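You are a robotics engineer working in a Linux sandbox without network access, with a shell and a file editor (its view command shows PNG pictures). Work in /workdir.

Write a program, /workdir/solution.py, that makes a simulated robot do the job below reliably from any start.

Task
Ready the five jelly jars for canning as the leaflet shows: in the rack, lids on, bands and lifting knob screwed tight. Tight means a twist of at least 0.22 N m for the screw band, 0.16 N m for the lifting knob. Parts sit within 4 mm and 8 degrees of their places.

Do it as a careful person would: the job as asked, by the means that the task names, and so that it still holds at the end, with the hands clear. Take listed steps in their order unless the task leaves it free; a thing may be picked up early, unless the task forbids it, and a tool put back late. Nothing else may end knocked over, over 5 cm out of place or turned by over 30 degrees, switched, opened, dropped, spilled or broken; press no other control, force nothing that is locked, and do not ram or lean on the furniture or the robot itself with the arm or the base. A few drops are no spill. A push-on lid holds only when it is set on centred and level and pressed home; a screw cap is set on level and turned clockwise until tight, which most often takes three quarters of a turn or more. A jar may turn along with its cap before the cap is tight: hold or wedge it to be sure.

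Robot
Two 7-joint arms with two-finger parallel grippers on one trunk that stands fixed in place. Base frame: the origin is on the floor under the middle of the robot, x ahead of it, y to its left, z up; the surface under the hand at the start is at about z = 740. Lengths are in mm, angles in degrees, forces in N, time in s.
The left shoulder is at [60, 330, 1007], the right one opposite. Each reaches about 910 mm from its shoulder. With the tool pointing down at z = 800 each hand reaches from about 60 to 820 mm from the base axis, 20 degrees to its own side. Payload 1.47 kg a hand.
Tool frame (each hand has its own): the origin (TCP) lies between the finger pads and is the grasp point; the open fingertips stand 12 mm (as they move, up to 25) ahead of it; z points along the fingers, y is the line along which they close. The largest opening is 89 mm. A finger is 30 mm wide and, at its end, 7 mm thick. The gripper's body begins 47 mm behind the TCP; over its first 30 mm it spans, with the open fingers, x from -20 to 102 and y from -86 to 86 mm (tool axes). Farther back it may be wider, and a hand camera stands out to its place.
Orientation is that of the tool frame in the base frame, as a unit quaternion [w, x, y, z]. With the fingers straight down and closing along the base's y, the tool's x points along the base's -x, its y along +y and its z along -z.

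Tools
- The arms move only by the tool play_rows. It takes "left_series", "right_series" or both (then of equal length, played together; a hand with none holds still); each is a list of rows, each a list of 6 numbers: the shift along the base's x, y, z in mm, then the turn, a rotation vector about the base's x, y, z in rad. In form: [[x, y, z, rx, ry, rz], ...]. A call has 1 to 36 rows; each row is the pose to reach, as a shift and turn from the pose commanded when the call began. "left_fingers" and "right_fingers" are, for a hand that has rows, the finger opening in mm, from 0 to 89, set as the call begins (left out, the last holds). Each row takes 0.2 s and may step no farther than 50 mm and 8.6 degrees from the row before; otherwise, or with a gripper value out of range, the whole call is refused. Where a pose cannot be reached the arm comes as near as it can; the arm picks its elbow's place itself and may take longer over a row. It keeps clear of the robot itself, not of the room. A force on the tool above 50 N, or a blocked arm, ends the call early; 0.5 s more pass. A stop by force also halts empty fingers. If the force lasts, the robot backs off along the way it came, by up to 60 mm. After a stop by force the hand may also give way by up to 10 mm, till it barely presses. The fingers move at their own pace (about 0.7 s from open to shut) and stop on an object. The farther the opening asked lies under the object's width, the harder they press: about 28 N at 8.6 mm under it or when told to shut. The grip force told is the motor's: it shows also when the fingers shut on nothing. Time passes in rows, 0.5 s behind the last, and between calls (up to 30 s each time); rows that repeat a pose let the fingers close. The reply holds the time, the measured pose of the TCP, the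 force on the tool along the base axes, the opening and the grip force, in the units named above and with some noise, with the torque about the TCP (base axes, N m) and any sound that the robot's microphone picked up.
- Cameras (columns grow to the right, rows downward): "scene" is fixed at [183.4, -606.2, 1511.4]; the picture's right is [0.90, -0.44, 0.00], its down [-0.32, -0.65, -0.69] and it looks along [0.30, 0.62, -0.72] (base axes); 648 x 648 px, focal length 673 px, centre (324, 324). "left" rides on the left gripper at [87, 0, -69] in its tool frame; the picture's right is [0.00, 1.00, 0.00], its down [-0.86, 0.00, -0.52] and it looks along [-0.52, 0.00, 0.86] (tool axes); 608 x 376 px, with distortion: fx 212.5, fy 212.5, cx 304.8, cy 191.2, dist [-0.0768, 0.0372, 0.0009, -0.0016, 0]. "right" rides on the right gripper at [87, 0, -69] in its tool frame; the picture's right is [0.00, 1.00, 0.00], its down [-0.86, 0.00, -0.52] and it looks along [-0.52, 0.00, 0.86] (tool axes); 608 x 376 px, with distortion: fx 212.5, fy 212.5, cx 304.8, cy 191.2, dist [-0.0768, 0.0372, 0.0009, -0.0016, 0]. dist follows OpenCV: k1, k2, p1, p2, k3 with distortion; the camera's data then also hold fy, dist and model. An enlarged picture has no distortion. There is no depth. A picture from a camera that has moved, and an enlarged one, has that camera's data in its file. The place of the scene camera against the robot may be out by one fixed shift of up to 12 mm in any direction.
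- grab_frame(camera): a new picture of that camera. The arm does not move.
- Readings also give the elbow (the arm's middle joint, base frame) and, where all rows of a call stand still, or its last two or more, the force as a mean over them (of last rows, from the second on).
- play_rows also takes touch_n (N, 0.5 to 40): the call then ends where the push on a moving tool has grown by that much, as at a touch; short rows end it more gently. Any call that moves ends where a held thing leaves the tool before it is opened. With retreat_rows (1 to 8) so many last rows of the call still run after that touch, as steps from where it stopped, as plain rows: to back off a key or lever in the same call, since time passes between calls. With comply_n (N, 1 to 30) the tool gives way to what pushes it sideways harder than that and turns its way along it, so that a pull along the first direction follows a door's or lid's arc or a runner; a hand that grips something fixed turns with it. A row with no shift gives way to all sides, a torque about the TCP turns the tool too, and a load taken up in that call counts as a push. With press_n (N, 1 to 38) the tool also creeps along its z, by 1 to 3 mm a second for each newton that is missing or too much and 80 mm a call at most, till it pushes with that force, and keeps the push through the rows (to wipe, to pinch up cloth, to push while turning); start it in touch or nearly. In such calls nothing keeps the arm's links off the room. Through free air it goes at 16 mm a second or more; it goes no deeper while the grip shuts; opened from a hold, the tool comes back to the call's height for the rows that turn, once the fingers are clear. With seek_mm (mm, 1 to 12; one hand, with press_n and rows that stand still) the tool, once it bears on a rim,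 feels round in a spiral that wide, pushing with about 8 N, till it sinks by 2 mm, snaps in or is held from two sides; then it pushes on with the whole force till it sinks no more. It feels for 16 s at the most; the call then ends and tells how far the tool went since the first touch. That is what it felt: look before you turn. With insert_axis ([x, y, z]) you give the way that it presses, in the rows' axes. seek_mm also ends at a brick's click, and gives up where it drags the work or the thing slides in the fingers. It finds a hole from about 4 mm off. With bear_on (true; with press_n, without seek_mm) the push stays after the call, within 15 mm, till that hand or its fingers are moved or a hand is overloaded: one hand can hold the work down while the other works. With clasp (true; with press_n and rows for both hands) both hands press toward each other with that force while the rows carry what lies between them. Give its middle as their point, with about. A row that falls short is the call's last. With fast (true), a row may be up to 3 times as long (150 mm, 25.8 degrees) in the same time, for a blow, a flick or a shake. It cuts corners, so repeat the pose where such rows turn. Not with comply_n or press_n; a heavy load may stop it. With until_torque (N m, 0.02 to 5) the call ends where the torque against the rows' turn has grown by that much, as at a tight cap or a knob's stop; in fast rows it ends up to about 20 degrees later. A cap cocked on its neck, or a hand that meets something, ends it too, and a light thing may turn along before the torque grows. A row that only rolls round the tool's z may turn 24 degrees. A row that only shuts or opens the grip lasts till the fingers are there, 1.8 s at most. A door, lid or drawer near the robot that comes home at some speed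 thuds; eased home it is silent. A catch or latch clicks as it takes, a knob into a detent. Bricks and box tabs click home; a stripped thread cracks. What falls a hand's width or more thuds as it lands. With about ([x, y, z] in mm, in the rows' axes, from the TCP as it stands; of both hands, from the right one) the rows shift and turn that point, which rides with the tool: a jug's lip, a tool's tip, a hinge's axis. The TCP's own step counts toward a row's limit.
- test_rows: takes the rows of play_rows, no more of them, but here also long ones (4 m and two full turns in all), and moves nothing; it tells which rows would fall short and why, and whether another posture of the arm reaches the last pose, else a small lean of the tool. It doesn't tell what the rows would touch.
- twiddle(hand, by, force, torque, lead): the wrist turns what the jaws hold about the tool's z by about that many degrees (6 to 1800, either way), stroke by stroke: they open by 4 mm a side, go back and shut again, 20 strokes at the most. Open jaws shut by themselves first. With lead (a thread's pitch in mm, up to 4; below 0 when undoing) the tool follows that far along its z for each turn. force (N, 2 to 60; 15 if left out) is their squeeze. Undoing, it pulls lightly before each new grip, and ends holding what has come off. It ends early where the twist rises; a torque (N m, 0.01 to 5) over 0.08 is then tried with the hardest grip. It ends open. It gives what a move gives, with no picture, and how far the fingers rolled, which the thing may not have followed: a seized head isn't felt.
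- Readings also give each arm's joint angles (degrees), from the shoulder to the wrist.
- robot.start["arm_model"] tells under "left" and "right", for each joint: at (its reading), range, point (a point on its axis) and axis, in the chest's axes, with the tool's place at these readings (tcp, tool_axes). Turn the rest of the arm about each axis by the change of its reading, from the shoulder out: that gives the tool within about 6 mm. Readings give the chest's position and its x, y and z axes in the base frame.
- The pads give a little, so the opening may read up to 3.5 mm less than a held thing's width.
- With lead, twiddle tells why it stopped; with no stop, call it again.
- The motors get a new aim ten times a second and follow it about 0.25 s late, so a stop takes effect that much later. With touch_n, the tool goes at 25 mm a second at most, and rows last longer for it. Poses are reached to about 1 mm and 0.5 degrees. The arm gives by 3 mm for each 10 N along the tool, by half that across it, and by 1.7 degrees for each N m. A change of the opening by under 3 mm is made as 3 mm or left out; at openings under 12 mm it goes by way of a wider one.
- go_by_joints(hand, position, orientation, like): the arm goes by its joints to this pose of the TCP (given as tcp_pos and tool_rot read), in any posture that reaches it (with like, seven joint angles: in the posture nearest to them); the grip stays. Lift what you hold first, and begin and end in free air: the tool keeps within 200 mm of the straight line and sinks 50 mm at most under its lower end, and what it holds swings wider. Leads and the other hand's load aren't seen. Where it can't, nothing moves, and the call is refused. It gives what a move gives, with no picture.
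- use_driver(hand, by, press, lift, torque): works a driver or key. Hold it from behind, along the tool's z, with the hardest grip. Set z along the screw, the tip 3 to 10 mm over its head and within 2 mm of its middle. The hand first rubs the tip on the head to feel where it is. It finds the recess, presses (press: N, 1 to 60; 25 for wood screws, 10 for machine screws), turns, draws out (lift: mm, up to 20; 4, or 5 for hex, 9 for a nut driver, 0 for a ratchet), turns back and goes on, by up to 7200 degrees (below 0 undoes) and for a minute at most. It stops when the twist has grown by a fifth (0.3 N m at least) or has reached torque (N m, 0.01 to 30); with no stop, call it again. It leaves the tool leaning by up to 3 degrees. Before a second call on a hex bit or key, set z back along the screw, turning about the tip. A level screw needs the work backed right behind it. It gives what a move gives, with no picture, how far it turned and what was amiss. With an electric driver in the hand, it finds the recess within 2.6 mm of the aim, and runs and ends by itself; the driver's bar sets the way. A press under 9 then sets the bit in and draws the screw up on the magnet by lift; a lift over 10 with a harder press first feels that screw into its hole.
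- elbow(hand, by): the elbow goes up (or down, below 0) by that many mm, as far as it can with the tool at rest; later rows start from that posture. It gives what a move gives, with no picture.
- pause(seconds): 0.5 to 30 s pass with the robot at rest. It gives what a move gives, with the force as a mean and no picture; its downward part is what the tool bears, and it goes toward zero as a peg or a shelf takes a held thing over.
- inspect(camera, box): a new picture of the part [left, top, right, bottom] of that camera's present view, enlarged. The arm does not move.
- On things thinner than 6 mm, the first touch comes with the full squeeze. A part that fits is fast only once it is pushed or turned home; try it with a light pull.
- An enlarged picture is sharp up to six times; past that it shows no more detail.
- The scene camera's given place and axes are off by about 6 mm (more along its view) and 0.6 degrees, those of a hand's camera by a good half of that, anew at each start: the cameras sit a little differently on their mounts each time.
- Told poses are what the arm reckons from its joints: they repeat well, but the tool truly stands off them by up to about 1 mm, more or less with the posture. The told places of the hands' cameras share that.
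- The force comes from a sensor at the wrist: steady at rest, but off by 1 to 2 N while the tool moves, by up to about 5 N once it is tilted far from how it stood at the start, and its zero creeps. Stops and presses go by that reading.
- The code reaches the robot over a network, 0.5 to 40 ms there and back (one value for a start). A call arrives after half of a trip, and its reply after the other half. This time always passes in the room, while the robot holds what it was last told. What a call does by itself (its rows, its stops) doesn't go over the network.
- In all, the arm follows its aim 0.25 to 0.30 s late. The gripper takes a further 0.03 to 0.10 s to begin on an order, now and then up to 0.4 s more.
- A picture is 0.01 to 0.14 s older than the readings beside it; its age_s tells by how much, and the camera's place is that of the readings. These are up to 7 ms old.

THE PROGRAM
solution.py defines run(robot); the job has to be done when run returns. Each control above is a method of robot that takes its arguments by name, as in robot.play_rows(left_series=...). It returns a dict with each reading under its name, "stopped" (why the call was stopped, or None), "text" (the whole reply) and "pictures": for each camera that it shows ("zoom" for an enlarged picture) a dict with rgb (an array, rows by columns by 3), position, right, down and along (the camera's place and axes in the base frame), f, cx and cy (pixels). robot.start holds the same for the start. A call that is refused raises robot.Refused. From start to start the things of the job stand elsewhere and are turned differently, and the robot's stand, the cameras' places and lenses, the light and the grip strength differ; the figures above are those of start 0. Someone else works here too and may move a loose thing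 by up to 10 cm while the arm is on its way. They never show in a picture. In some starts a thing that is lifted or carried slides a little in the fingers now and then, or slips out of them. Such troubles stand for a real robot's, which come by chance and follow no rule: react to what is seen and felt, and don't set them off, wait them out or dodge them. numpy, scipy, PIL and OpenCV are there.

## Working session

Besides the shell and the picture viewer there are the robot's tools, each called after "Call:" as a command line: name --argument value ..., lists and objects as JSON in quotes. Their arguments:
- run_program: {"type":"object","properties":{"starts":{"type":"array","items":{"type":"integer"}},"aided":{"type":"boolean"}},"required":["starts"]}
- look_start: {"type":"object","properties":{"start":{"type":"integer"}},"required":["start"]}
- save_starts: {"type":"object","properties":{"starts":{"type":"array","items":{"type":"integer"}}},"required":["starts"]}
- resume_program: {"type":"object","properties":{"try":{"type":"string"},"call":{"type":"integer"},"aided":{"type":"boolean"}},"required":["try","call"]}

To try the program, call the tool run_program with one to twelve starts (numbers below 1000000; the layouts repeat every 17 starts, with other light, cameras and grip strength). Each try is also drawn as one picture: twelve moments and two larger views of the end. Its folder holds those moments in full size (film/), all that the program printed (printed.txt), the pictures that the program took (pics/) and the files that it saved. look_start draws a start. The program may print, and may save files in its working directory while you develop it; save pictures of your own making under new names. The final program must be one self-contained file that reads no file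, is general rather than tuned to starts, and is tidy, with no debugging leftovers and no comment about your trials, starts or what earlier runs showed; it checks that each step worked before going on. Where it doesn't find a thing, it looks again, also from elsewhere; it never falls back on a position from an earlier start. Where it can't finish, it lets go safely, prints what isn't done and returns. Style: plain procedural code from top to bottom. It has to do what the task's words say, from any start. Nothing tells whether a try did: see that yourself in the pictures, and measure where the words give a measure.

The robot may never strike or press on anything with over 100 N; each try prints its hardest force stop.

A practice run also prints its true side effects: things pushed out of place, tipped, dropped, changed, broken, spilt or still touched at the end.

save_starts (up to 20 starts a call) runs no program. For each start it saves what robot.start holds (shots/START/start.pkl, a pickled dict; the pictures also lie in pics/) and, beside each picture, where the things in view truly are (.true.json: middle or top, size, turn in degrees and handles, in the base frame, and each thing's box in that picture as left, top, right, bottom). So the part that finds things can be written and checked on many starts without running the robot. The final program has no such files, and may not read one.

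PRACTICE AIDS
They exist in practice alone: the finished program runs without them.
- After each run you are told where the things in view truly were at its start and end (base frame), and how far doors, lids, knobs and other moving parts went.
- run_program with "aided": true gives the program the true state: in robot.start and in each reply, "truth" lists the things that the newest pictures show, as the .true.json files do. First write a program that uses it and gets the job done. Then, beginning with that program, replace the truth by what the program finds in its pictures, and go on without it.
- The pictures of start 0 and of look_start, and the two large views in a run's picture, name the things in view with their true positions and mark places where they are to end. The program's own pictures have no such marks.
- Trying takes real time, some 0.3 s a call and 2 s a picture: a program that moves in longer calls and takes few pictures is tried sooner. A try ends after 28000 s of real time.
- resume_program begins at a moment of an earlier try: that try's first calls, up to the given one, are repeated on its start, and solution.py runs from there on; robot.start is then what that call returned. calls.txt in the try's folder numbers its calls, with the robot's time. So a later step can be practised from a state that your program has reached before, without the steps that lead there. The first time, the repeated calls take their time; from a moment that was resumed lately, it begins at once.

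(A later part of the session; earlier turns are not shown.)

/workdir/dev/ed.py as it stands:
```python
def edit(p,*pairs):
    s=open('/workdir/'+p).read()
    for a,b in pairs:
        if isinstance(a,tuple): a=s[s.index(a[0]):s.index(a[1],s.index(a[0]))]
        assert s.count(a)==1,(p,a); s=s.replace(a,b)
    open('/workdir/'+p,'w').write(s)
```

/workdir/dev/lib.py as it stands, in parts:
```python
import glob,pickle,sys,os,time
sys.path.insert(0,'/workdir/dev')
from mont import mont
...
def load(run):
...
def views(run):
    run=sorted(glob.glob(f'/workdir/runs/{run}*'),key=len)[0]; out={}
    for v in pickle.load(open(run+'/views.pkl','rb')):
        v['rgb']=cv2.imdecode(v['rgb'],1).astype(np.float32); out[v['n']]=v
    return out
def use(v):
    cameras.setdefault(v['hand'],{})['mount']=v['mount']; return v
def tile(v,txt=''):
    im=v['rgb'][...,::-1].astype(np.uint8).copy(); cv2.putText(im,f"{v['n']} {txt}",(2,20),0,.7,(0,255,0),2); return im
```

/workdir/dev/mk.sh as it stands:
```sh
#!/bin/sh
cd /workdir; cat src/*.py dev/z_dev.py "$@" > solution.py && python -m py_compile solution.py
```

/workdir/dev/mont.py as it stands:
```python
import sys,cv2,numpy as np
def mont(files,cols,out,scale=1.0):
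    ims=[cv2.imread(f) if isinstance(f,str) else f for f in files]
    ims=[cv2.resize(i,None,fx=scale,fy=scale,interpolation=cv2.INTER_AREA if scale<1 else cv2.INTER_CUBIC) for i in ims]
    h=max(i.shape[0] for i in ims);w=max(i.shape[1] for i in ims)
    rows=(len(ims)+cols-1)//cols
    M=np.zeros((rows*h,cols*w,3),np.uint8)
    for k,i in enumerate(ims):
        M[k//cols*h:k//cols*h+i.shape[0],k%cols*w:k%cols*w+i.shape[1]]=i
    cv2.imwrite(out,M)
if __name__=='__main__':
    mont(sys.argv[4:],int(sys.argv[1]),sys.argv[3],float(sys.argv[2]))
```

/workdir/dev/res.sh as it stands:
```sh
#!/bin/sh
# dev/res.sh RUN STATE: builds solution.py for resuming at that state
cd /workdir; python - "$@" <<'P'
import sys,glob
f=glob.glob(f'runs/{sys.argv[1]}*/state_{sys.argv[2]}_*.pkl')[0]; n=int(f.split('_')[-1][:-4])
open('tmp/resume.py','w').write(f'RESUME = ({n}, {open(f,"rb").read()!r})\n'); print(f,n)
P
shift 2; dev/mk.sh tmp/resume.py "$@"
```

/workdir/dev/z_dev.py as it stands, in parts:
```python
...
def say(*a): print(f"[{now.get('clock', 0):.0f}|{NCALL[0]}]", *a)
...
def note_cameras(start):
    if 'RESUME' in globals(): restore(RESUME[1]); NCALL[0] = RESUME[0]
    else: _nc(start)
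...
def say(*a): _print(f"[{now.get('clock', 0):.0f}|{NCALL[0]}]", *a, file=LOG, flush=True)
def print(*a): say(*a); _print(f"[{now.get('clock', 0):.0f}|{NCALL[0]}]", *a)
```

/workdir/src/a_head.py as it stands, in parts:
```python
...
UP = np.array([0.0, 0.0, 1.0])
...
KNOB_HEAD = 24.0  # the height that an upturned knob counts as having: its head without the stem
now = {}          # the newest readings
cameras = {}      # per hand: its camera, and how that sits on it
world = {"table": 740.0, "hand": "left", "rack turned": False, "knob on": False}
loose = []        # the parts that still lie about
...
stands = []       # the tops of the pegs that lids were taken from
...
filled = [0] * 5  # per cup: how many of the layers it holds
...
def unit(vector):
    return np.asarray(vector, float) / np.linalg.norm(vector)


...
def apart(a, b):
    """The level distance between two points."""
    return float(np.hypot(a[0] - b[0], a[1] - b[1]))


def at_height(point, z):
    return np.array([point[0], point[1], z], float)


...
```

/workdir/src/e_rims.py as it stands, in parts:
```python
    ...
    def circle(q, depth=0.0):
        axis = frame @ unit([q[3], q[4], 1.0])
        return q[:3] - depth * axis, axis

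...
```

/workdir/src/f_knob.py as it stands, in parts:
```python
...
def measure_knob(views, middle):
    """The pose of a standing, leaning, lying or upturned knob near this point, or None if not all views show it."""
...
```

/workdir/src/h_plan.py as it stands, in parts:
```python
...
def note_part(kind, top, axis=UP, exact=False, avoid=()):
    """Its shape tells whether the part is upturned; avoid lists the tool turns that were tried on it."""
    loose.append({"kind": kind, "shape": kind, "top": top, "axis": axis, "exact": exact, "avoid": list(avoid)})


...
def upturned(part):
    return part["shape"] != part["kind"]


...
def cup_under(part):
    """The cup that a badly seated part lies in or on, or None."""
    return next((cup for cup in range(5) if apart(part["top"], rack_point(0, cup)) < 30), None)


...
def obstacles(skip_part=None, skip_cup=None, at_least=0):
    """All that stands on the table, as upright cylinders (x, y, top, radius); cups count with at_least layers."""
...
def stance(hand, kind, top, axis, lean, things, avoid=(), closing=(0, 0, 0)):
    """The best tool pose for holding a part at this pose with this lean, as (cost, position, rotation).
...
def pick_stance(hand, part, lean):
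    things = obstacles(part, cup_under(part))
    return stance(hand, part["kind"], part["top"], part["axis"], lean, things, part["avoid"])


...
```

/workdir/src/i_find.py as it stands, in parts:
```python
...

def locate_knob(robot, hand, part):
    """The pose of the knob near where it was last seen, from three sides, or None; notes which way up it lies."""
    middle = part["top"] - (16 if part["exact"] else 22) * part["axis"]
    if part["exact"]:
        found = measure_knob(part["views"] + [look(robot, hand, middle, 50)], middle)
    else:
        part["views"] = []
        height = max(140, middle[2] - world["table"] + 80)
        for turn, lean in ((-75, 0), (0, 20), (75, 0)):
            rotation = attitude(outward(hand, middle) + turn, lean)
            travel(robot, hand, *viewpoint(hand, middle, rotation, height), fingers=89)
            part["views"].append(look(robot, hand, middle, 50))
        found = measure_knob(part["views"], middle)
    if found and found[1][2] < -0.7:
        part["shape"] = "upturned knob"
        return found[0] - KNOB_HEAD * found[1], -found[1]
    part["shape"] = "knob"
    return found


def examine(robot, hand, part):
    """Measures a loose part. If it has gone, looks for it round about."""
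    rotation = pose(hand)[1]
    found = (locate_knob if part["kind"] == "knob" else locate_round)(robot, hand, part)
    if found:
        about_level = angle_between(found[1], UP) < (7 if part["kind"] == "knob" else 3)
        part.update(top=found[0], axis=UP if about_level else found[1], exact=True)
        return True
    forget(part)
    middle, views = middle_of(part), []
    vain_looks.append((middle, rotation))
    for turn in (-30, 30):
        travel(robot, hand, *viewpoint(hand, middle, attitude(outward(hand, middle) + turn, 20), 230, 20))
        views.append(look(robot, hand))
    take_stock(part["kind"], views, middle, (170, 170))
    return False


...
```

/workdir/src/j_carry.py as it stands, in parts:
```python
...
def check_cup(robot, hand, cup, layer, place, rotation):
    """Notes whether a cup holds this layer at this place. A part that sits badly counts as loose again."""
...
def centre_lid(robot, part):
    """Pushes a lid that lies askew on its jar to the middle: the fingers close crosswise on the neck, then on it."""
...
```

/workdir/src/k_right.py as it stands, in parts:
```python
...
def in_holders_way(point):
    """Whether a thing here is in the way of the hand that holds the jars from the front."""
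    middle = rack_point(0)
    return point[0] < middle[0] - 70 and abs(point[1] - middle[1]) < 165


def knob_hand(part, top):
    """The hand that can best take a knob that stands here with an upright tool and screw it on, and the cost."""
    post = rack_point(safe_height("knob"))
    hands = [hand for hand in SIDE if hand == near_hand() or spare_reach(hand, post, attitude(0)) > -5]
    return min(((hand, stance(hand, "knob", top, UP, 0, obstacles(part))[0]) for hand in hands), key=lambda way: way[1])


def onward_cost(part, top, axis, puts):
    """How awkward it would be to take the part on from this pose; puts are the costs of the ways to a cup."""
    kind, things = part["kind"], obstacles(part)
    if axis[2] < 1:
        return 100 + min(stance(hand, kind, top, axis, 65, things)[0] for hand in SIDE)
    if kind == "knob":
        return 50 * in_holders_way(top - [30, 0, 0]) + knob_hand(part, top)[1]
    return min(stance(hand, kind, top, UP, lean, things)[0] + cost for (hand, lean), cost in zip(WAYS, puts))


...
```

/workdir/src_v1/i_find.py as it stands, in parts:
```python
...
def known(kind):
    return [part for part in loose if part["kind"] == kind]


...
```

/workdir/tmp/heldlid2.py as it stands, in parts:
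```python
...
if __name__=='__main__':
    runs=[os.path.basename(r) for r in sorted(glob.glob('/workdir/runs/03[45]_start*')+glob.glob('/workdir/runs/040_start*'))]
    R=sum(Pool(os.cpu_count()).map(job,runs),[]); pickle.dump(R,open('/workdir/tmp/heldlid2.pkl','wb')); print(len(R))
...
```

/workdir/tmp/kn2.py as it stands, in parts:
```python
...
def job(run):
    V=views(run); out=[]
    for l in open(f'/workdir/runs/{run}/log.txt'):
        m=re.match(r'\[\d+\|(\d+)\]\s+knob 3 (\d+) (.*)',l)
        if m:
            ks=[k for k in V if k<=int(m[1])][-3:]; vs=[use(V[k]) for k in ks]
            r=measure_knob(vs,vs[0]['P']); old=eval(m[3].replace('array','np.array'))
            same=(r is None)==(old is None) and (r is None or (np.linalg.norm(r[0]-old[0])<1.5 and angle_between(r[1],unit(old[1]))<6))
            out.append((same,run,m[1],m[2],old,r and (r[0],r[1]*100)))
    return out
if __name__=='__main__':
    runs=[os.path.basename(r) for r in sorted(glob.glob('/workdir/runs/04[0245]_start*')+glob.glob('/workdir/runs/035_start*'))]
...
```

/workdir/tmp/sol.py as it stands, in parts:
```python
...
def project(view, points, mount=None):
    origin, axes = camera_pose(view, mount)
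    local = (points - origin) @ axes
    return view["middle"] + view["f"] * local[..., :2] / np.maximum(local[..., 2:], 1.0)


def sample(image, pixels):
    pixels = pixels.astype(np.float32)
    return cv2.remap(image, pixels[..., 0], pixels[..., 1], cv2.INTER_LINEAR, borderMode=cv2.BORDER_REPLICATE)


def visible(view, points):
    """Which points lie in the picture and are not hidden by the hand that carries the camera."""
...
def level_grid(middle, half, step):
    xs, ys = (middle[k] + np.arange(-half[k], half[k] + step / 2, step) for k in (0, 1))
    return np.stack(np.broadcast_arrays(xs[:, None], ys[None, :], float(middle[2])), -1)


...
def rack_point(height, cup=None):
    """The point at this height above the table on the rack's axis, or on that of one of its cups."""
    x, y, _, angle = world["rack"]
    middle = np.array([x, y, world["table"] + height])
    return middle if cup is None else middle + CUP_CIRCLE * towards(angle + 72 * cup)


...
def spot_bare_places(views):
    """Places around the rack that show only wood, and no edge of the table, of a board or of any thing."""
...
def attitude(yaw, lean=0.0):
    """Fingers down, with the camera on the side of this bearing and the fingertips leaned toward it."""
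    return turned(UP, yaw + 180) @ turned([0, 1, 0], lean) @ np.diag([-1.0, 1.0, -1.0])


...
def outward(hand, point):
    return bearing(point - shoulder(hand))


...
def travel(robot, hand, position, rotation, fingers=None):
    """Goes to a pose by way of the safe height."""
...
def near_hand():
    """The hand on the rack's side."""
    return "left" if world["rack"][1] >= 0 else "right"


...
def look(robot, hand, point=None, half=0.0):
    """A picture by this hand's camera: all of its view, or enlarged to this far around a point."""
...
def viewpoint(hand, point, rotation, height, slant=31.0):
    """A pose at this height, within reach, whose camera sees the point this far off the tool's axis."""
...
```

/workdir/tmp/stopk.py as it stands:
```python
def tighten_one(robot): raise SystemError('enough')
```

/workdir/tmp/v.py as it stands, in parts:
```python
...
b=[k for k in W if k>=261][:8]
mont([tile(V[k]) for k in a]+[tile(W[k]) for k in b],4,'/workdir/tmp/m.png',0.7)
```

Call:
resume_program --try "040_start75" --call 417 --aided true

```text
start 75: the program ran to its end; ended at 825 s after 159 calls; force stops 0; side effects: none; picture: runs/046_start75/film.png
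truly, at the start (base frame, mm): canner rack middle [696.0, 47.0, 799.0], turned -93.0 degrees; plum jelly jar middle [701.0, 406.0, 783.0], turned -95.0 degrees; flat jar lid middle [704.0, -145.0, 763.0], turned -92.0 degrees; plum jelly jar middle [693.0, 319.0, 783.0], turned -95.0 degrees; flat jar lid middle [701.0, -233.0, 763.0], turned -92.0 degrees; plum jelly jar middle [678.0, 245.0, 783.0], turned 162.0 degrees; flat jar lid middle [698.0, -321.0, 763.0], turned -92.0 degrees; plum jelly jar middle [778.0, 260.0, 783.0], turned 160.0 degrees; flat jar lid middle [792.0, -148.0, 763.0], turned -92.0 degrees; plum jelly jar middle [534.0, 130.0, 776.0], turned -168.0 degrees; flat jar lid middle [789.0, -236.0, 763.0], turned -92.0 degrees; screw band middle [628.0, -120.0, 755.0], turned 26.0 degrees; screw band middle [613.0, -230.0, 755.0], turned 88.0 degrees; screw band middle [578.0, -328.0, 755.0], turned -156.0 degrees; screw band middle [801.0, 442.0, 754.0], turned -33.0 degrees; screw band middle [615.0, 337.0, 755.0], turned 17.0 degrees
truly, at the end (base frame, mm): canner rack middle [684.0, 47.0, 799.0], turned -93.0 degrees; plum jelly jar middle [624.0, 7.0, 782.0], turned 169.0 degrees; flat jar lid middle [704.0, -22.0, 818.0], turned -68.0 degrees; plum jelly jar middle [629.0, 93.0, 782.0], turned -147.0 degrees; flat jar lid middle [630.0, 94.0, 818.0], turned -48.0 degrees; plum jelly jar middle [711.0, 116.0, 782.0], turned -161.0 degrees; flat jar lid middle [625.0, 7.0, 818.0], turned -62.0 degrees; plum jelly jar middle [759.0, 44.0, 782.0], turned 143.0 degrees; flat jar lid middle [759.0, 43.0, 818.0], turned -77.0 degrees; plum jelly jar middle [704.0, -22.0, 782.0], turned 173.0 degrees; flat jar lid middle [712.0, 117.0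, 818.0], turned -64.0 degrees; screw band middle [759.0, 44.0, 820.0], turned 26.0 degrees; screw band middle [704.0, -22.0, 820.0], turned 104.0 degrees; screw band middle [624.0, 7.0, 820.0], turned -125.0 degrees; screw band middle [711.0, 116.0, 820.0], turned -106.0 degrees; screw band middle [629.0, 93.0, 820.0], turned -22.0 degrees
[671|398] Mishap: the knob can't be brought to a handy place.
[708|428] Mishap: the knob can't be brought to a handy place.
[746|458] Mishap: the knob can't be brought to a handy place.
[783|487] Mishap: the knob can't be brought to a handy place.
[820|516] Mishap: the knob can't be brought to a handy place.
[825|518] Not done: 5 bands to tighten, 1 knob to screw tight.
```

```bash
cd /workdir; for r in 046; do grep "^\[" runs/${r}_start75/log.txt | cut -c1-220; echo; done
```

```text
[634|367]    knob 3 8 None
[641|371] stock knob [[754, 530]]
[656|378]    knob 3 129 (array([760.7, 531.7, 736.9]), array([  -1.6,   -1.2, -100. ]))
[671|398] right upturned knob [761.1 532.  760.9] [  0.   0. 100.] 130 None
[671|398] Mishap: the knob can't be brought to a handy place.
[692|408]    knob 3 135 (array([760.9, 531.9, 736.9]), array([   0. ,   -0.2, -100. ]))
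[708|428] right upturned knob [760.9 532.  760.9] [  0.   0. 100.] 131 None
[708|428] Mishap: the knob can't be brought to a handy place.
[730|438]    knob 3 132 (array([761.1, 532. , 737.2]), array([   0.2,    0.1, -100. ]))
[746|458] right upturned knob [761.1 531.9 761.2] [  0.   0. 100.] 129 None
[746|458] Mishap: the knob can't be brought to a handy place.
[766|467]    knob 3 137 (array([761. , 531.9, 737. ]), array([  -0.1,   -0.1, -100. ]))
[783|487] right upturned knob [761.  531.9 761. ] [  0.   0. 100.] 130 None
[783|487] Mishap: the knob can't be brought to a handy place.
[804|496]    knob 3 137 (array([761. , 532. , 737.2]), array([   0.3,    0.4, -100. ]))
[820|516] right upturned knob [760.9 531.8 761.2] [  0.   0. 100.] 129 None
[820|516] Mishap: the knob can't be brought to a handy place.
[825|518] Not done: 5 bands to tighten, 1 knob to screw tight.
[825|518] END [3, 3, 3, 3, 3]
```

```bash
cd /workdir; cat > tmp/pl.py <<'E'
import sys; sys.path.insert(0,'/workdir/dev')
from lib import *
np.set_printoptions(precision=1,suppress=True,linewidth=200)
c,w,l,s,f,v,t=pickle.load(open('runs/040_start75/state_30_359.pkl','rb')); cameras.update(c); world.update(w); stands[:]=s; filled[:]=f
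V=views('046_start75'); vs=[use(V[k]) for k in V if 379<k<=398]; print(len(vs))
P=spot_bare_places(vs)
note_part('knob',np.array([761,532,761.]),UP,True); part=loose[0]; part['shape']='upturned knob'
print([round(pick_stance('left',part,l)[0],1) for l in (0,15,33)])
g=level_grid((620,40,743),(340,680),1.5); ims=[]
st=np.ma.stack([np.ma.array(sample(v['rgb'],project(v,g)),mask=np.repeat(~visible(v,g)[...,None],3,-1)) for v in vs])
im=np.ma.median(st,0).filled(0)[::-1,::-1,::-1].astype(np.uint8).copy()
for p in P:
    top=at_height(p,782.5); r=stance('right','knob',top,UP,0,obstacles(part))[0]<1e9; l=stance('left','knob',top,UP,15,obstacles(part))[0]<1e9
    cv2.circle(im,(int((720-p[1])/1.5),int((960-p[0])/1.5)),3,(255*l,255*(r and l),255*r),-1)
cv2.imwrite('tmp/m.png',im)
E
python tmp/pl.py
```

```text
12
[inf, np.float64(3.7), inf]Traceback (most recent call last):
  File "/workdir/tmp/pl.py", line 14, in <module>
    cv2.circle(im,(int((720-p[1])/1.5),int((960-p[0])/1.5)),3,(255*l,255*(r and l),255*r),-1)
    ~~~~~~~~~~^^^^^^^^^^^^^^^^^^^^^^^^^^^^^^^^^^^^^^^^^^^^^^^^^^^^^^^^^^^^^^^^^^^^^^^^^^^^^^^
cv2.error: OpenCV(4.12.0) :-1: error: (-5:Bad argument) in function 'circle'
> Overload resolution failed:
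>  - Scalar value for argument 'color' is not numeric
>  - Scalar value for argument 'color' is not numeric
```

View /workdir/tmp/m.png

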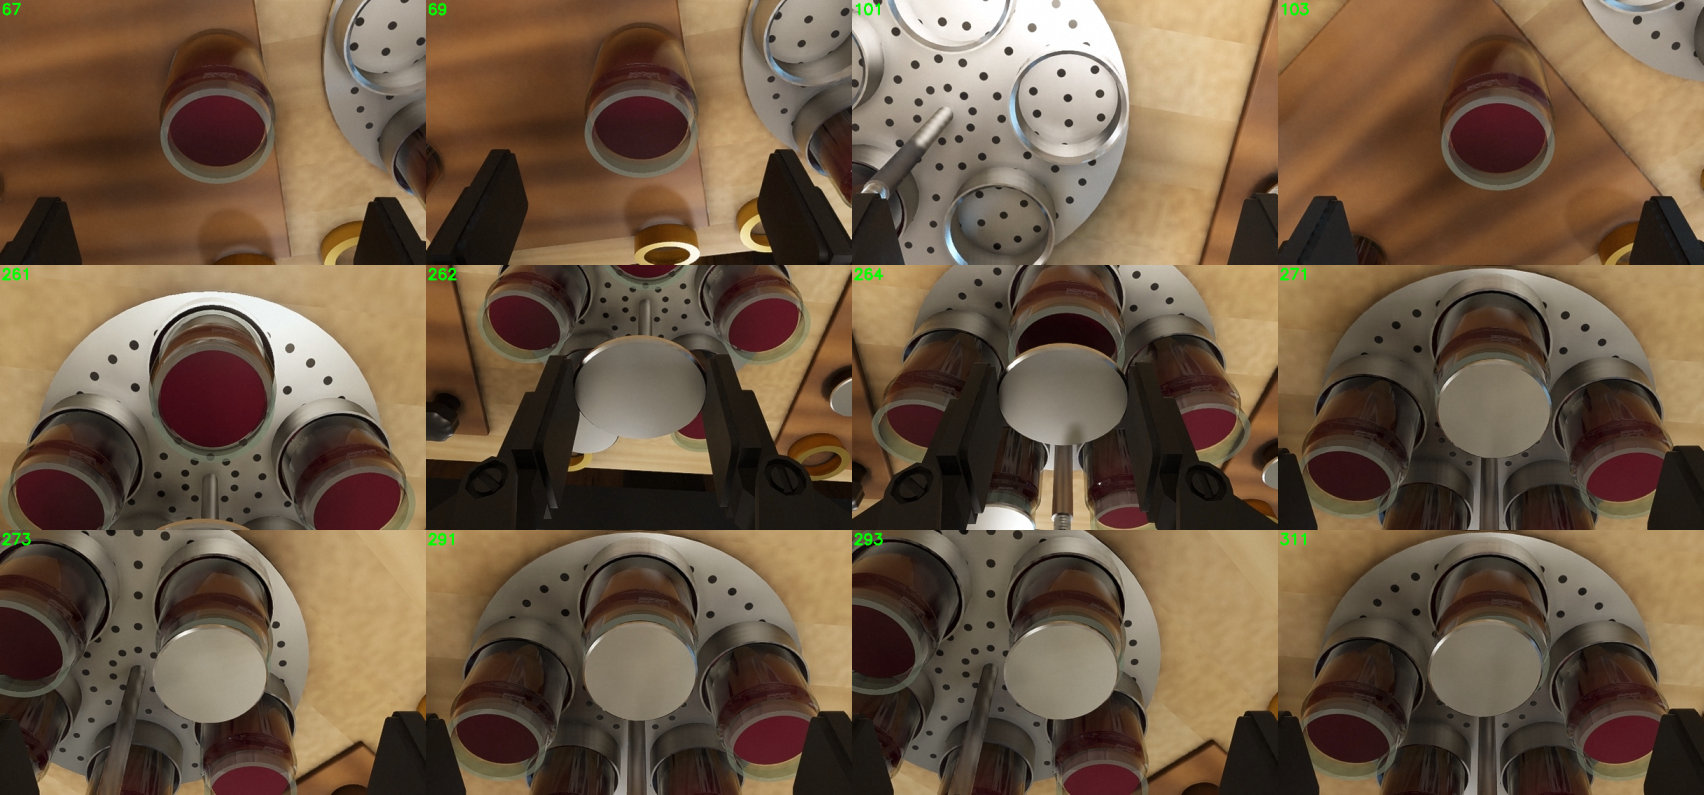

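```bash
cd /workdir; sed -i 's/(255\*l,255\*(r and l),255\*r)/(255*int(l),255*int(r and l),255*int(r))/' tmp/pl.py; python tmp/pl.py
```

```text
12
[inf, np.float64(3.7), inf]
```

View /workdir/tmp/m.png

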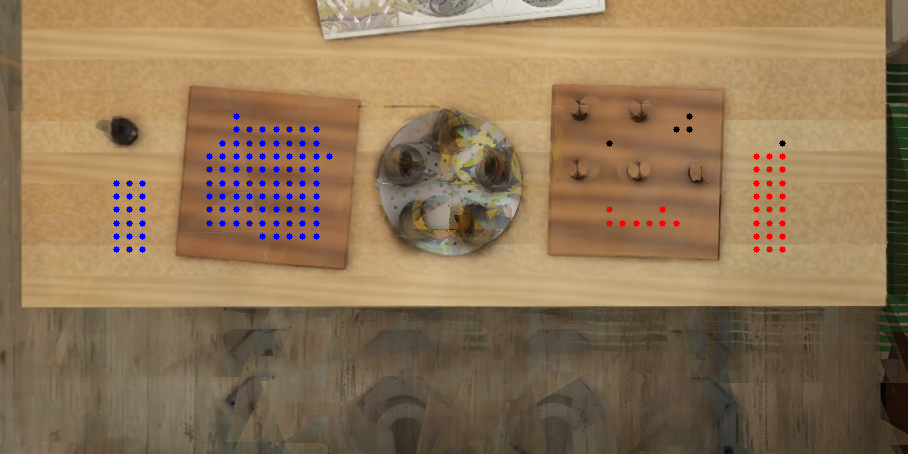

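```bash
cd /workdir/dev && python - <<'E'
from ed import edit
edit('src/k_right.py',
('''        return 50 * in_holders_way(top - [30, 0, 0]) + knob_hand(part, top)[1]
''','''        direct = np.inf if in_holders_way(top - [30, 0, 0]) else knob_hand(part, top)[1]
        return min(direct, 100 + stance(near_hand(), kind, top, UP, 33, things)[0])
'''))
E
cd /workdir; dev/res.sh 040_start75 30 tmp/stopk.py
```

```text
runs/040_start75/state_30_359.pkl 359
```

Call:
resume_program --try "040_start75" --call 417 --aided true

```text
start 75: the program ran to its end; ended at 818 s after 118 calls; force stops 0; side effects: none; picture: runs/047_start75/film.png
truly, at the start (base frame, mm): canner rack middle [696.0, 47.0, 799.0], turned -93.0 degrees; plum jelly jar middle [701.0, 406.0, 783.0], turned -95.0 degrees; flat jar lid middle [704.0, -145.0, 763.0], turned -92.0 degrees; plum jelly jar middle [693.0, 319.0, 783.0], turned -95.0 degrees; flat jar lid middle [701.0, -233.0, 763.0], turned -92.0 degrees; plum jelly jar middle [678.0, 245.0, 783.0], turned 162.0 degrees; flat jar lid middle [698.0, -321.0, 763.0], turned -92.0 degrees; plum jelly jar middle [778.0, 260.0, 783.0], turned 160.0 degrees; flat jar lid middle [792.0, -148.0, 763.0], turned -92.0 degrees; plum jelly jar middle [534.0, 130.0, 776.0], turned -168.0 degrees; flat jar lid middle [789.0, -236.0, 763.0], turned -92.0 degrees; screw band middle [628.0, -120.0, 755.0], turned 26.0 degrees; screw band middle [613.0, -230.0, 755.0], turned 88.0 degrees; screw band middle [578.0, -328.0, 755.0], turned -156.0 degrees; screw band middle [801.0, 442.0, 754.0], turned -33.0 degrees; screw band middle [615.0, 337.0, 755.0], turned 17.0 degrees
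truly, at the end (base frame, mm): canner rack middle [684.0, 47.0, 799.0], turned -93.0 degrees; plum jelly jar middle [624.0, 7.0, 782.0], turned 169.0 degrees; flat jar lid middle [704.0, -22.0, 818.0], turned -68.0 degrees; plum jelly jar middle [629.0, 93.0, 782.0], turned -147.0 degrees; flat jar lid middle [630.0, 94.0, 818.0], turned -48.0 degrees; plum jelly jar middle [711.0, 116.0, 782.0], turned -161.0 degrees; flat jar lid middle [625.0, 7.0, 818.0], turned -62.0 degrees; plum jelly jar middle [759.0, 44.0, 782.0], turned 143.0 degrees; flat jar lid middle [759.0, 43.0, 818.0], turned -77.0 degrees; plum jelly jar middle [704.0, -22.0, 782.0], turned 173.0 degrees; flat jar lid middle [712.0, 117.0, 818.0], turned -64.0 degrees; screw band middle [759.0, 44.0, 820.0], turned 26.0 degrees; screw band middle [704.0, -22.0, 820.0], turned 104.0 degrees; screw band middle [624.0, 7.0, 820.0], turned -125.0 degrees; screw band middle [711.0, 116.0, 820.0], turned -106.0 degrees; screw band middle [629.0, 93.0, 820.0], turned -22.0 degrees
[818|477] uter
    r = inner(*a, **k)
  File "solution.py", line 1698, in next_step
    tighten_one(robot)
    ~~~~~~~~~~~^^^^^^^
  File "solution.py", line 1812, in tighten_one
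    def tighten_one(robot): raise SystemError('enough')
                            ^^^^^^^^^^^^^^^^^^^^^^^^^^^
SystemError: enough
```

```bash
cd /workdir; for r in 047; do grep "^\[" runs/${r}_start75/log.txt | cut -c1-220; echo; done; dev/res.sh 040_start75 35
```

```text
[633|367]    knob 3 0 None
[640|371] stock knob [[754, 530]]
[656|379]    knob 3 109 (array([760.8, 531.7, 737. ]), array([  -1. ,   -1.4, -100. ]))
[671|399] right upturned knob [761. 532. 761.] [  0.   0. 100.] 129 (('left', 15), array([ 625.2, -194. ,  782.5]), array([0., 0., 1.]), 'tool', array([   0.,    0., -100.]))
[674|400] pick knob left 15
[680|403]    knob 4 120 (array([761., 532., 737.]), array([   1. ,   -0.3, -100. ]))
[685|405]    feel False [ 0.3  0.1 -0.1] [0.6, -0.1, 0.7]
[688|407]    gap 39.6 28.0 [-9 53 -9 72 11 40 -5]
[703|413]    feel False [-0.1 -0.1  0.3] [0.8, -0.3, 0.0]
[716|419]    turned over
[729|424]    feel True [ 0.4  0.2 13.7] [0.2, 0.2, 0.2]
[732|426]    set down [  1  31  14 100  -9  49   6]
[753|435]    knob 3 117 (array([ 627. , -194.1,  782.1]), array([-2.9, -1.5, 99.9]))
[768|455] right knob [ 627.  -194.1  782.1] [  0.   0. 100.] 137 (('left', 33), array([625.2, 246. , 782.5]), array([0., 0., 1.]), 'tool', array([ 53.9,  -8. , -83.9]))
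[771|456] pick knob left 33
[776|458]    knob 4 59 (array([ 631.8, -190.2,  781.8]), array([37.3, 20.6, 90.5]))
[781|460]    feel False [-0.2  0.4 -0.9] [0.6, 0.1, 0.7]
[783|462]    gap 39.6 27.8 [ 31  53  12  79 -25  16  16]
[796|466]    feel True [ 0.4 -0.1 15.1] [0.2, 0.0, 0.9]
[799|468]    set down [ 20  24 -16 138 -18 -24  19]
[818|477]    knob 3 137 (array([628.9, 244.3, 782.5]), array([ -2.1,  -1.1, 100. ]))
[818|477] Traceback (most recent call last):
[818|477] uter
[818|477] END [3, 3, 3, 3, 3]

runs/040_start75/state_35_777.pkl 777
```

Call:
resume_program --try "040_start75" --call 844 --aided true

```text
start 75: the program ran to its end; ended at 1691 s after 200 calls; force stops 0; side effects: none; picture: runs/048_start75/film.png
truly, at the start (base frame, mm): canner rack middle [696.0, 47.0, 799.0], turned -93.0 degrees; plum jelly jar middle [701.0, 406.0, 783.0], turned -95.0 degrees; flat jar lid middle [704.0, -145.0, 763.0], turned -92.0 degrees; plum jelly jar middle [693.0, 319.0, 783.0], turned -95.0 degrees; flat jar lid middle [701.0, -233.0, 763.0], turned -92.0 degrees; plum jelly jar middle [678.0, 245.0, 783.0], turned 162.0 degrees; flat jar lid middle [698.0, -321.0, 763.0], turned -92.0 degrees; plum jelly jar middle [778.0, 260.0, 783.0], turned 160.0 degrees; flat jar lid middle [792.0, -148.0, 763.0], turned -92.0 degrees; plum jelly jar middle [534.0, 130.0, 776.0], turned -168.0 degrees; flat jar lid middle [789.0, -236.0, 763.0], turned -92.0 degrees; screw band middle [628.0, -120.0, 755.0], turned 26.0 degrees; screw band middle [613.0, -230.0, 755.0], turned 88.0 degrees; screw band middle [578.0, -328.0, 755.0], turned -156.0 degrees; screw band middle [801.0, 442.0, 754.0], turned -33.0 degrees; screw band middle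 [615.0, 337.0, 755.0], turned 17.0 degrees
truly, at the end (base frame, mm): canner rack middle [683.0, 49.0, 799.0], turned -92.0 degrees; plum jelly jar middle [622.0, 8.0, 782.0], turned -121.0 degrees; flat jar lid middle [703.0, -22.0, 818.0], turned 5.0 degrees; plum jelly jar middle [627.0, 94.0, 782.0], turned -69.0 degrees; flat jar lid middle [627.0, 94.0, 818.0], turned 30.0 degrees; plum jelly jar middle [710.0, 117.0, 782.0], turned -95.0 degrees; flat jar lid middle [621.0, 7.0, 818.0], turned 9.0 degrees; plum jelly jar middle [757.0, 46.0, 782.0], turned -138.0 degrees; flat jar lid middle [758.0, 46.0, 818.0], turned 2.0 degrees; plum jelly jar middle [703.0, -22.0, 782.0], turned -114.0 degrees; flat jar lid middle [709.0, 117.0, 818.0], turned 2.0 degrees; screw band middle [757.0, 46.0, 815.0], turned 10.0 degrees; screw band middle [703.0, -22.0, 815.0], turned 83.0 degrees; screw band middle [622.0, 8.0, 815.0], turned -146.0 degrees; screw band middle [710.0, 117.0, 815.0], turned -132.0 degrees; screw band middle [627.0, 94.0, 815.0], turned -37.0 degrees
[1534|838] Mishap: the right hand was stopped on its way.
[1582|888] Mishap: the knob can't be brought to a handy place.
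[1618|917] Mishap: the knob can't be brought to a handy place.
[1652|946] Mishap: the knob can't be brought to a handy place.
[1686|975] Mishap: the knob can't be brought to a handy place.
[1691|977] Not done: 1 knob to screw tight.
```

```bash
cd /workdir; for r in 048; do grep "^\[" runs/${r}_start75/log.txt | grep -v twist | cut -c1-220; echo; done
```

```text
[1443|786]    knob 3 0 None
[1450|790] stock knob [[746, 554]]
[1465|797]    knob 3 127 (array([753.1, 556.9, 736.9]), array([  -2.2,   -0.4, -100. ]))
[1482|817] right upturned knob [753.6 557.  760.9] [  0.   0. 100.] 136 (('left', 15), array([ 622.3, -191.6,  782.5]), array([0., 0., 1.]), 'tool', array([   0.,    0., -100.]))
[1485|818] pick knob left 15
[1492|821]    knob 4 126 (array([753.5, 556.8, 737.1]), array([  -0.3,   -0.4, -100. ]))
[1497|823]    feel False [ 0.5  0.7 -0.3] [0.5, 0.2, 0.7]
[1500|825]    gap 39.6 27.4 [-11  53 -10  72  12  39  -6]
[1516|831]    feel False [0.6 0.2 0.1] [0.5, -0.5, -0.3]
[1530|837]    turned over
[1534|838]   !! stopped in row 14 (right hand): the held thing left the tool; the commanded pose is now the measured one heard: thud | stopped in row 14 (right hand): the held thing left the tool; the commanded pose is n
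[1534|838] Mishap: the right hand was stopped on its way.
[1534|838]    NOT holding 0.0
[1534|838]    NOT holding 0.0
[1549|860] stock knob [[934, -288]]
[1567|868]    knob 3 128 (array([ 955.7, -286.2,  765.4]), array([89.8, 21.4, 38.4]))
[1582|888] right knob [ 955.7 -286.2  765.4] [89.8 21.4 38.4] 152 None
[1582|888] Mishap: the knob can't be brought to a handy place.
[1602|897]    knob 3 77 (array([ 955.9, -289. ,  757.8]), array([99. , 13. ,  5.4]))
[1618|917] right knob [ 955.9 -289.   757.8] [99.  13.   5.4] 150 None
[1618|917] Mishap: the knob can't be brought to a handy place.
[1637|926]    knob 3 65 (array([ 956.1, -284.7,  753.2]), array([95.4, 29.4, -5.3]))
[1652|946] right knob [ 956.1 -284.7  753.2] [95.4 29.4 -5.3] 150 None
[1652|946] Mishap: the knob can't be brought to a handy place.
[1671|955]    knob 3 58 (array([ 939. , -291.5,  740.7]), array([  7.1,  -2.5, -99.7]))
[1686|975] right upturned knob [ 937.3 -290.9  764.6] [  0.   0. 100.] 151 None
[1686|975] Mishap: the knob can't be brought to a handy place.
[1691|977] Not done: 1 knob to screw tight.
[1691|977] END [3, 3, 3, 3, 3]
```

```bash
cd /workdir; grep -h "knob 4" runs/03[45]_*/log.txt runs/04*_*/log.txt | sed 's/array//g; s/.*knob 4//' | sort -n | head -14; cat > tmp/v.py <<'E'
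import sys; sys.path.insert(0,'/workdir/dev')
from lib import *
V=views('047_start75'); ks=[k for k in V if 428<k<=435]+[458]
mont([tile(V[k]) for k in ks],4,'/workdir/tmp/m.png',0.7)
E
python tmp/v.py
```

```text
 59 (([ 631.8, -190.2,  781.8]), ([37.3, 20.6, 90.5]))
 75 (([625. , 504.5, 760. ]), ([ 3.4, -5.8, 99.8]))
 79 (([764.3, 570.2, 760.1]), ([ 3.6, -3.5, 99.9]))
 91 (([624.8, 504.8, 760.3]), ([  1.4,  -2.7, 100. ]))
 93 (([684.4, 546.5, 760.4]), ([ -0.9, -15.5,  98.8]))
 110 (([627. , 489. , 764.5]), ([ 3.7, 92.6, 37.7]))
 112 (([674.4, 547.1, 774.8]), ([ -1.5,  -2. , 100. ]))
 115 (([429.1, 442.6, 782.3]), ([ -0.7,  -1.1, 100. ]))
 115 (([467.4, 409.1, 764.4]), ([-88.5, -23.6,  40.1]))
 117 (([626.8, 489.7, 764.6]), ([ 5.3, 91.8, 39.3]))
 120 (([495.8, 148.4, 775.9]), ([-2. , -3. , 99.9]))
 120 (([761., 532., 737.]), ([   1. ,   -0.3, -100. ]))
 121 (([496.6, 252.8, 782.5]), ([ -1.2,  -1.9, 100. ]))
 122 (([673.2, 546.3, 774.1]), ([ -1.2,  -1.1, 100. ]))
```

View /workdir/tmp/m.png

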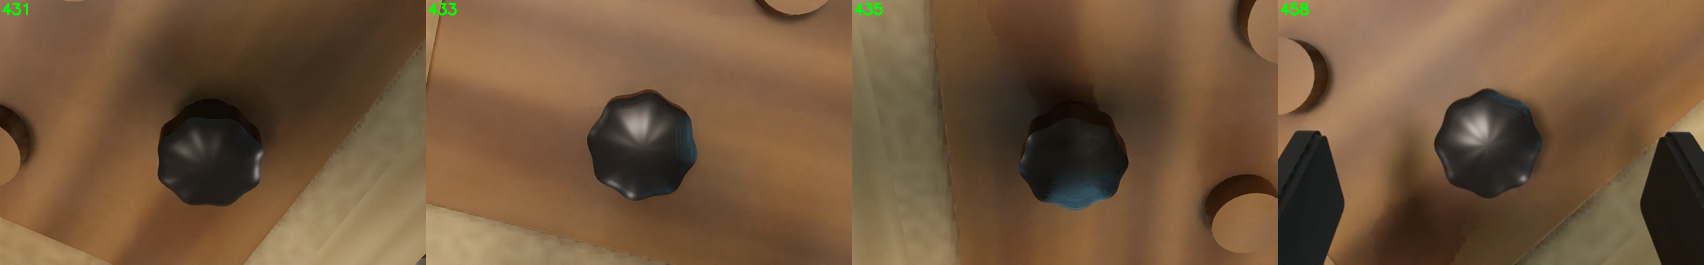

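```bash
cd /workdir; cat > tmp/kn3.py <<'E'
import sys; sys.path.insert(0,'/workdir/dev')
from lib import *
from multiprocessing import Pool
import re
np.set_printoptions(precision=1,suppress=True,linewidth=200)
def job(run):
    V=views(run); out=[]; last=None
    for l in open(f'/workdir/runs/{run}/log.txt'):
        m=re.match(r'\[\d+\|(\d+)\]\s+knob ([34]) (\d+) (.*)',l)
        if m:
            r=eval(m[4].replace('array','np.array'))
            if m[2]=='3': last=r
            elif last and int(m[1]) in V:
                head=last[0]-12*unit(last[1]); v=use(V[int(m[1])]); f=measure_knob([v],head)
                out.append((99 if not f else apart(f[0]-12*f[1],head),run,m[1],m[3],r is None,f and f[0]-12*f[1]-head))
    return out
if __name__=='__main__':
    runs=[os.path.basename(r) for r in sorted(glob.glob('/workdir/runs/04[023478]_start*')+glob.glob('/workdir/runs/03[45]_start*'))]
    R=sorted(sum(Pool(2).map(job,runs),[]),key=lambda r:-r[0]); print(len(R),np.percentile([r[0] for r in R],[50,90]))
    for r in R[:10]: print(*r)
E
OMP_NUM_THREADS=1 timeout 570 python tmp/kn3.py
```

```text
60 [0.5 1.5]
3.886639480132588 034_start1 386 126 False [3.1 2.3 3.2]
2.645302671276492 047_start75 458 59 False [-1.2  2.4  0.3]
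2.620448834007973 040_start68 847 135 False [ 2.5  0.8 -0.7]
1.7900131097833334 035_start41 436 117 False [ 0.6  1.7 -0.3]
1.686944813637984 042_start75 390 110 False [ 0.   1.7 -0.3]
1.4906152562108272 034_start37 632 133 False [ 1.5 -0.1  2. ]
1.4503352459139953 040_start75 390 123 False [ 0.4  1.4 -0.1]
1.4148380590508554 035_start58 402 125 False [-0.1  1.4  0.1]
1.315115435990218 044_start75 462 131 False [ 1.2 -0.5  1.8]
1.2112754603867908 040_start70 643 124 False [ 1.2 -0.1  1.7]
```

```bash
cd /workdir/dev && python - <<'E'
from ed import edit
edit('src/i_find.py',
(('def locate_knob','\n\ndef examine'),
'''def locate_knob(robot, hand, part):
    """The pose of the knob near where it was last seen, or None; notes which way up it lies.

    It is measured from three sides. After that, one look tells whether it is still there.
    """
    if part["exact"]:
        head = part["top"] - KNOB_HEAD / 2 * part["axis"]
        found = measure_knob([look(robot, hand, head, 50)], head)
        still_there = found and apart(found[0] - KNOB_HEAD / 2 * found[1], head) < 6
        return (part["top"], part["axis"]) if still_there else None
    middle, views = part["top"] - 22 * part["axis"], []
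    height = max(140, middle[2] - world["table"] + 80)
    for turn, lean in ((-75, 0), (0, 20), (75, 0)):
        travel(robot, hand, *viewpoint(hand, middle, attitude(outward(hand, middle) + turn, lean), height), fingers=89)
        views.append(look(robot, hand, middle, 50))
    found = measure_knob(views, middle)
    part["shape"] = "upturned knob" if found and found[1][2] < -0.7 else "knob"
    return (found[0] - KNOB_HEAD * found[1], -found[1]) if upturned(part) else found
'''))
E
cd /workdir; cat > tmp/askew.py <<'E'
def dev_run(robot):
    now.update(robot.start); note_cameras(robot.start)
    place = rack_point(80, 0)
    check_cup(robot, 'left', 0, 1, place, attitude(outward('left', place), 0)); say('filled', filled)
    for _ in range(3):
        bad = [p for p in known('lid') if cup_under(p) is not None]
        if not bad: break
        centre_lid(robot, bad[0]); say('filled', filled)
E
dev/res.sh 040_start68 10 tmp/askew.py
```

```text
runs/040_start68/state_10_231.pkl 231
```

Call:
resume_program --try "040_start68" --call 273 --aided true

```text
start 68: the program ran to its end; ended at 447 s after 22 calls; force stops 0; side effects: none; picture: runs/049_start68/film.png
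truly, at the start (base frame, mm): canner rack middle [521.0, 86.0, 799.0], turned -86.0 degrees; plum jelly jar middle [480.0, 448.0, 783.0], turned -90.0 degrees; flat jar lid middle [458.0, -108.0, 763.0], turned -90.0 degrees; plum jelly jar middle [480.0, 360.0, 783.0], turned -90.0 degrees; flat jar lid middle [458.0, -196.0, 763.0], turned -90.0 degrees; plum jelly jar middle [581.0, 426.0, 783.0], turned 162.0 degrees; flat jar lid middle [457.0, -284.0, 763.0], turned -90.0 degrees; plum jelly jar middle [473.0, 548.0, 776.0], turned -71.0 degrees; flat jar lid middle [546.0, -109.0, 763.0], turned -90.0 degrees; plum jelly jar middle [499.0, 270.0, 783.0], turned 16.0 degrees; flat jar lid middle [546.0, -197.0, 763.0], turned -90.0 degrees; screw band middle [651.0, -92.0, 748.0], turned 67.0 degrees; screw band middle [360.0, -112.0, 755.0], turned 140.0 degrees; screw band middle [355.0, -323.0, 754.0], turned 26.0 degrees; screw band middle [361.0, 393.0, 755.0], turned -92.0 degrees; screw band middle [343.0, 153.0, 748.0], turned -121.0 degrees
truly, at the end (base frame, mm): canner rack middle [522.0, 86.0, 799.0], turned -86.0 degrees; plum jelly jar middle [595.0, 92.0, 782.0], turned -159.0 degrees; flat jar lid middle [458.0, -108.0, 763.0], turned -90.0 degrees; plum jelly jar middle [550.0, 19.0, 782.0], turned -158.0 degrees; flat jar lid middle [595.0, 92.0, 818.0], turned -32.0 degrees; plum jelly jar middle [539.0, 157.0, 782.0], turned -180.0 degrees; flat jar lid middle [457.0, -284.0, 763.0], turned -90.0 degrees; plum jelly jar middle [466.0, 39.0, 782.0], turned -120.0 degrees; flat jar lid middle [460.0, 122.0, 818.0], turned -84.0 degrees; plum jelly jar middle [459.0, 123.0, 782.0], turned -19.0 degrees; flat jar lid middle [546.0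, -197.0, 763.0], turned -90.0 degrees; screw band middle [651.0, -92.0, 748.0], turned 67.0 degrees; screw band middle [360.0, -112.0, 755.0], turned 140.0 degrees; screw band middle [355.0, -323.0, 754.0], turned 26.0 degrees; screw band middle [361.0, 393.0, 755.0], turned -92.0 degrees; screw band middle [343.0, 153.0, 748.0], turned -121.0 degrees
```

```bash
cd /workdir; grep "^\[" runs/049_start68/log.txt | cut -c1-220
```

```text
[401|233]    lid l level q0.69 [588.8  90.6 820. ] d[-5.5 -0.7 -0. ] tilt 0.0 err [-2.2  0.6 -1.5] t4
[401|233]    lid l free q0.90 [592.   90.6 821.9] d[-2.3 -0.7  1.9] tilt 6.2 err [0.7 0.4 0.4] t4
[404|235]    lid l level q0.65 [588.5  89.4 820. ] d[-5.8 -1.9 -0. ] tilt 0.0 err [-2.5 -0.6 -1.5] t4
[404|235]    lid l free q0.92 [592.   90.2 821.2] d[-2.3 -1.   1.2] tilt 7.4 err [ 0.6  0.2 -0.2] t4
[404|235] filled [1, 1, 1, 1, 1]
[404|235] centre lid 0 [-2.3 -0.7  1.9]
[411|237]    feel False [-0.2  0.   0.1] [-0.4, 0.2, -0.1]
[424|241]    feel False [-0.2  0.2 -0.1] [-0.3, 0.1, 0.0]
[433|245]    feel False [0.1 0.4 0.4] [0.0, 0.1, 0.1]
[435|246]   !! stopped in row 1 (left hand): the held thing left the tool; the commanded pose is now the measured one stopped in row 1 (left hand): the held thing left the tool; the commanded pose is now the measured one
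[443|249]    feel False [ 0.9 -0.1  0.2] [-0.3, 0.6, 0.0]
[447|253]    lid l level q0.84 [594.6  92.5 820. ] d[ 0.3  1.2 -0. ] tilt 0.1 err [-0.4  0.5 -0.5] t0
[447|253] filled [2, 1, 1, 1, 1]
[447|253] END [2, 1, 1, 1, 1]
```

```bash
cd /workdir; cat src/*.py > solution.py && python -m py_compile solution.py && awk 'length>120' solution.py | wc -l; python -m pyflakes solution.py 2>&1 | head; wc -l solution.py; grep -n "truth\|pickle\|open(" solution.py; md5sum solution.py
```

```text
0
python3.13: No module named pyflakes
1724 solution.py
3f86b93124c70e1eac234d6efa68158b  solution.py
```

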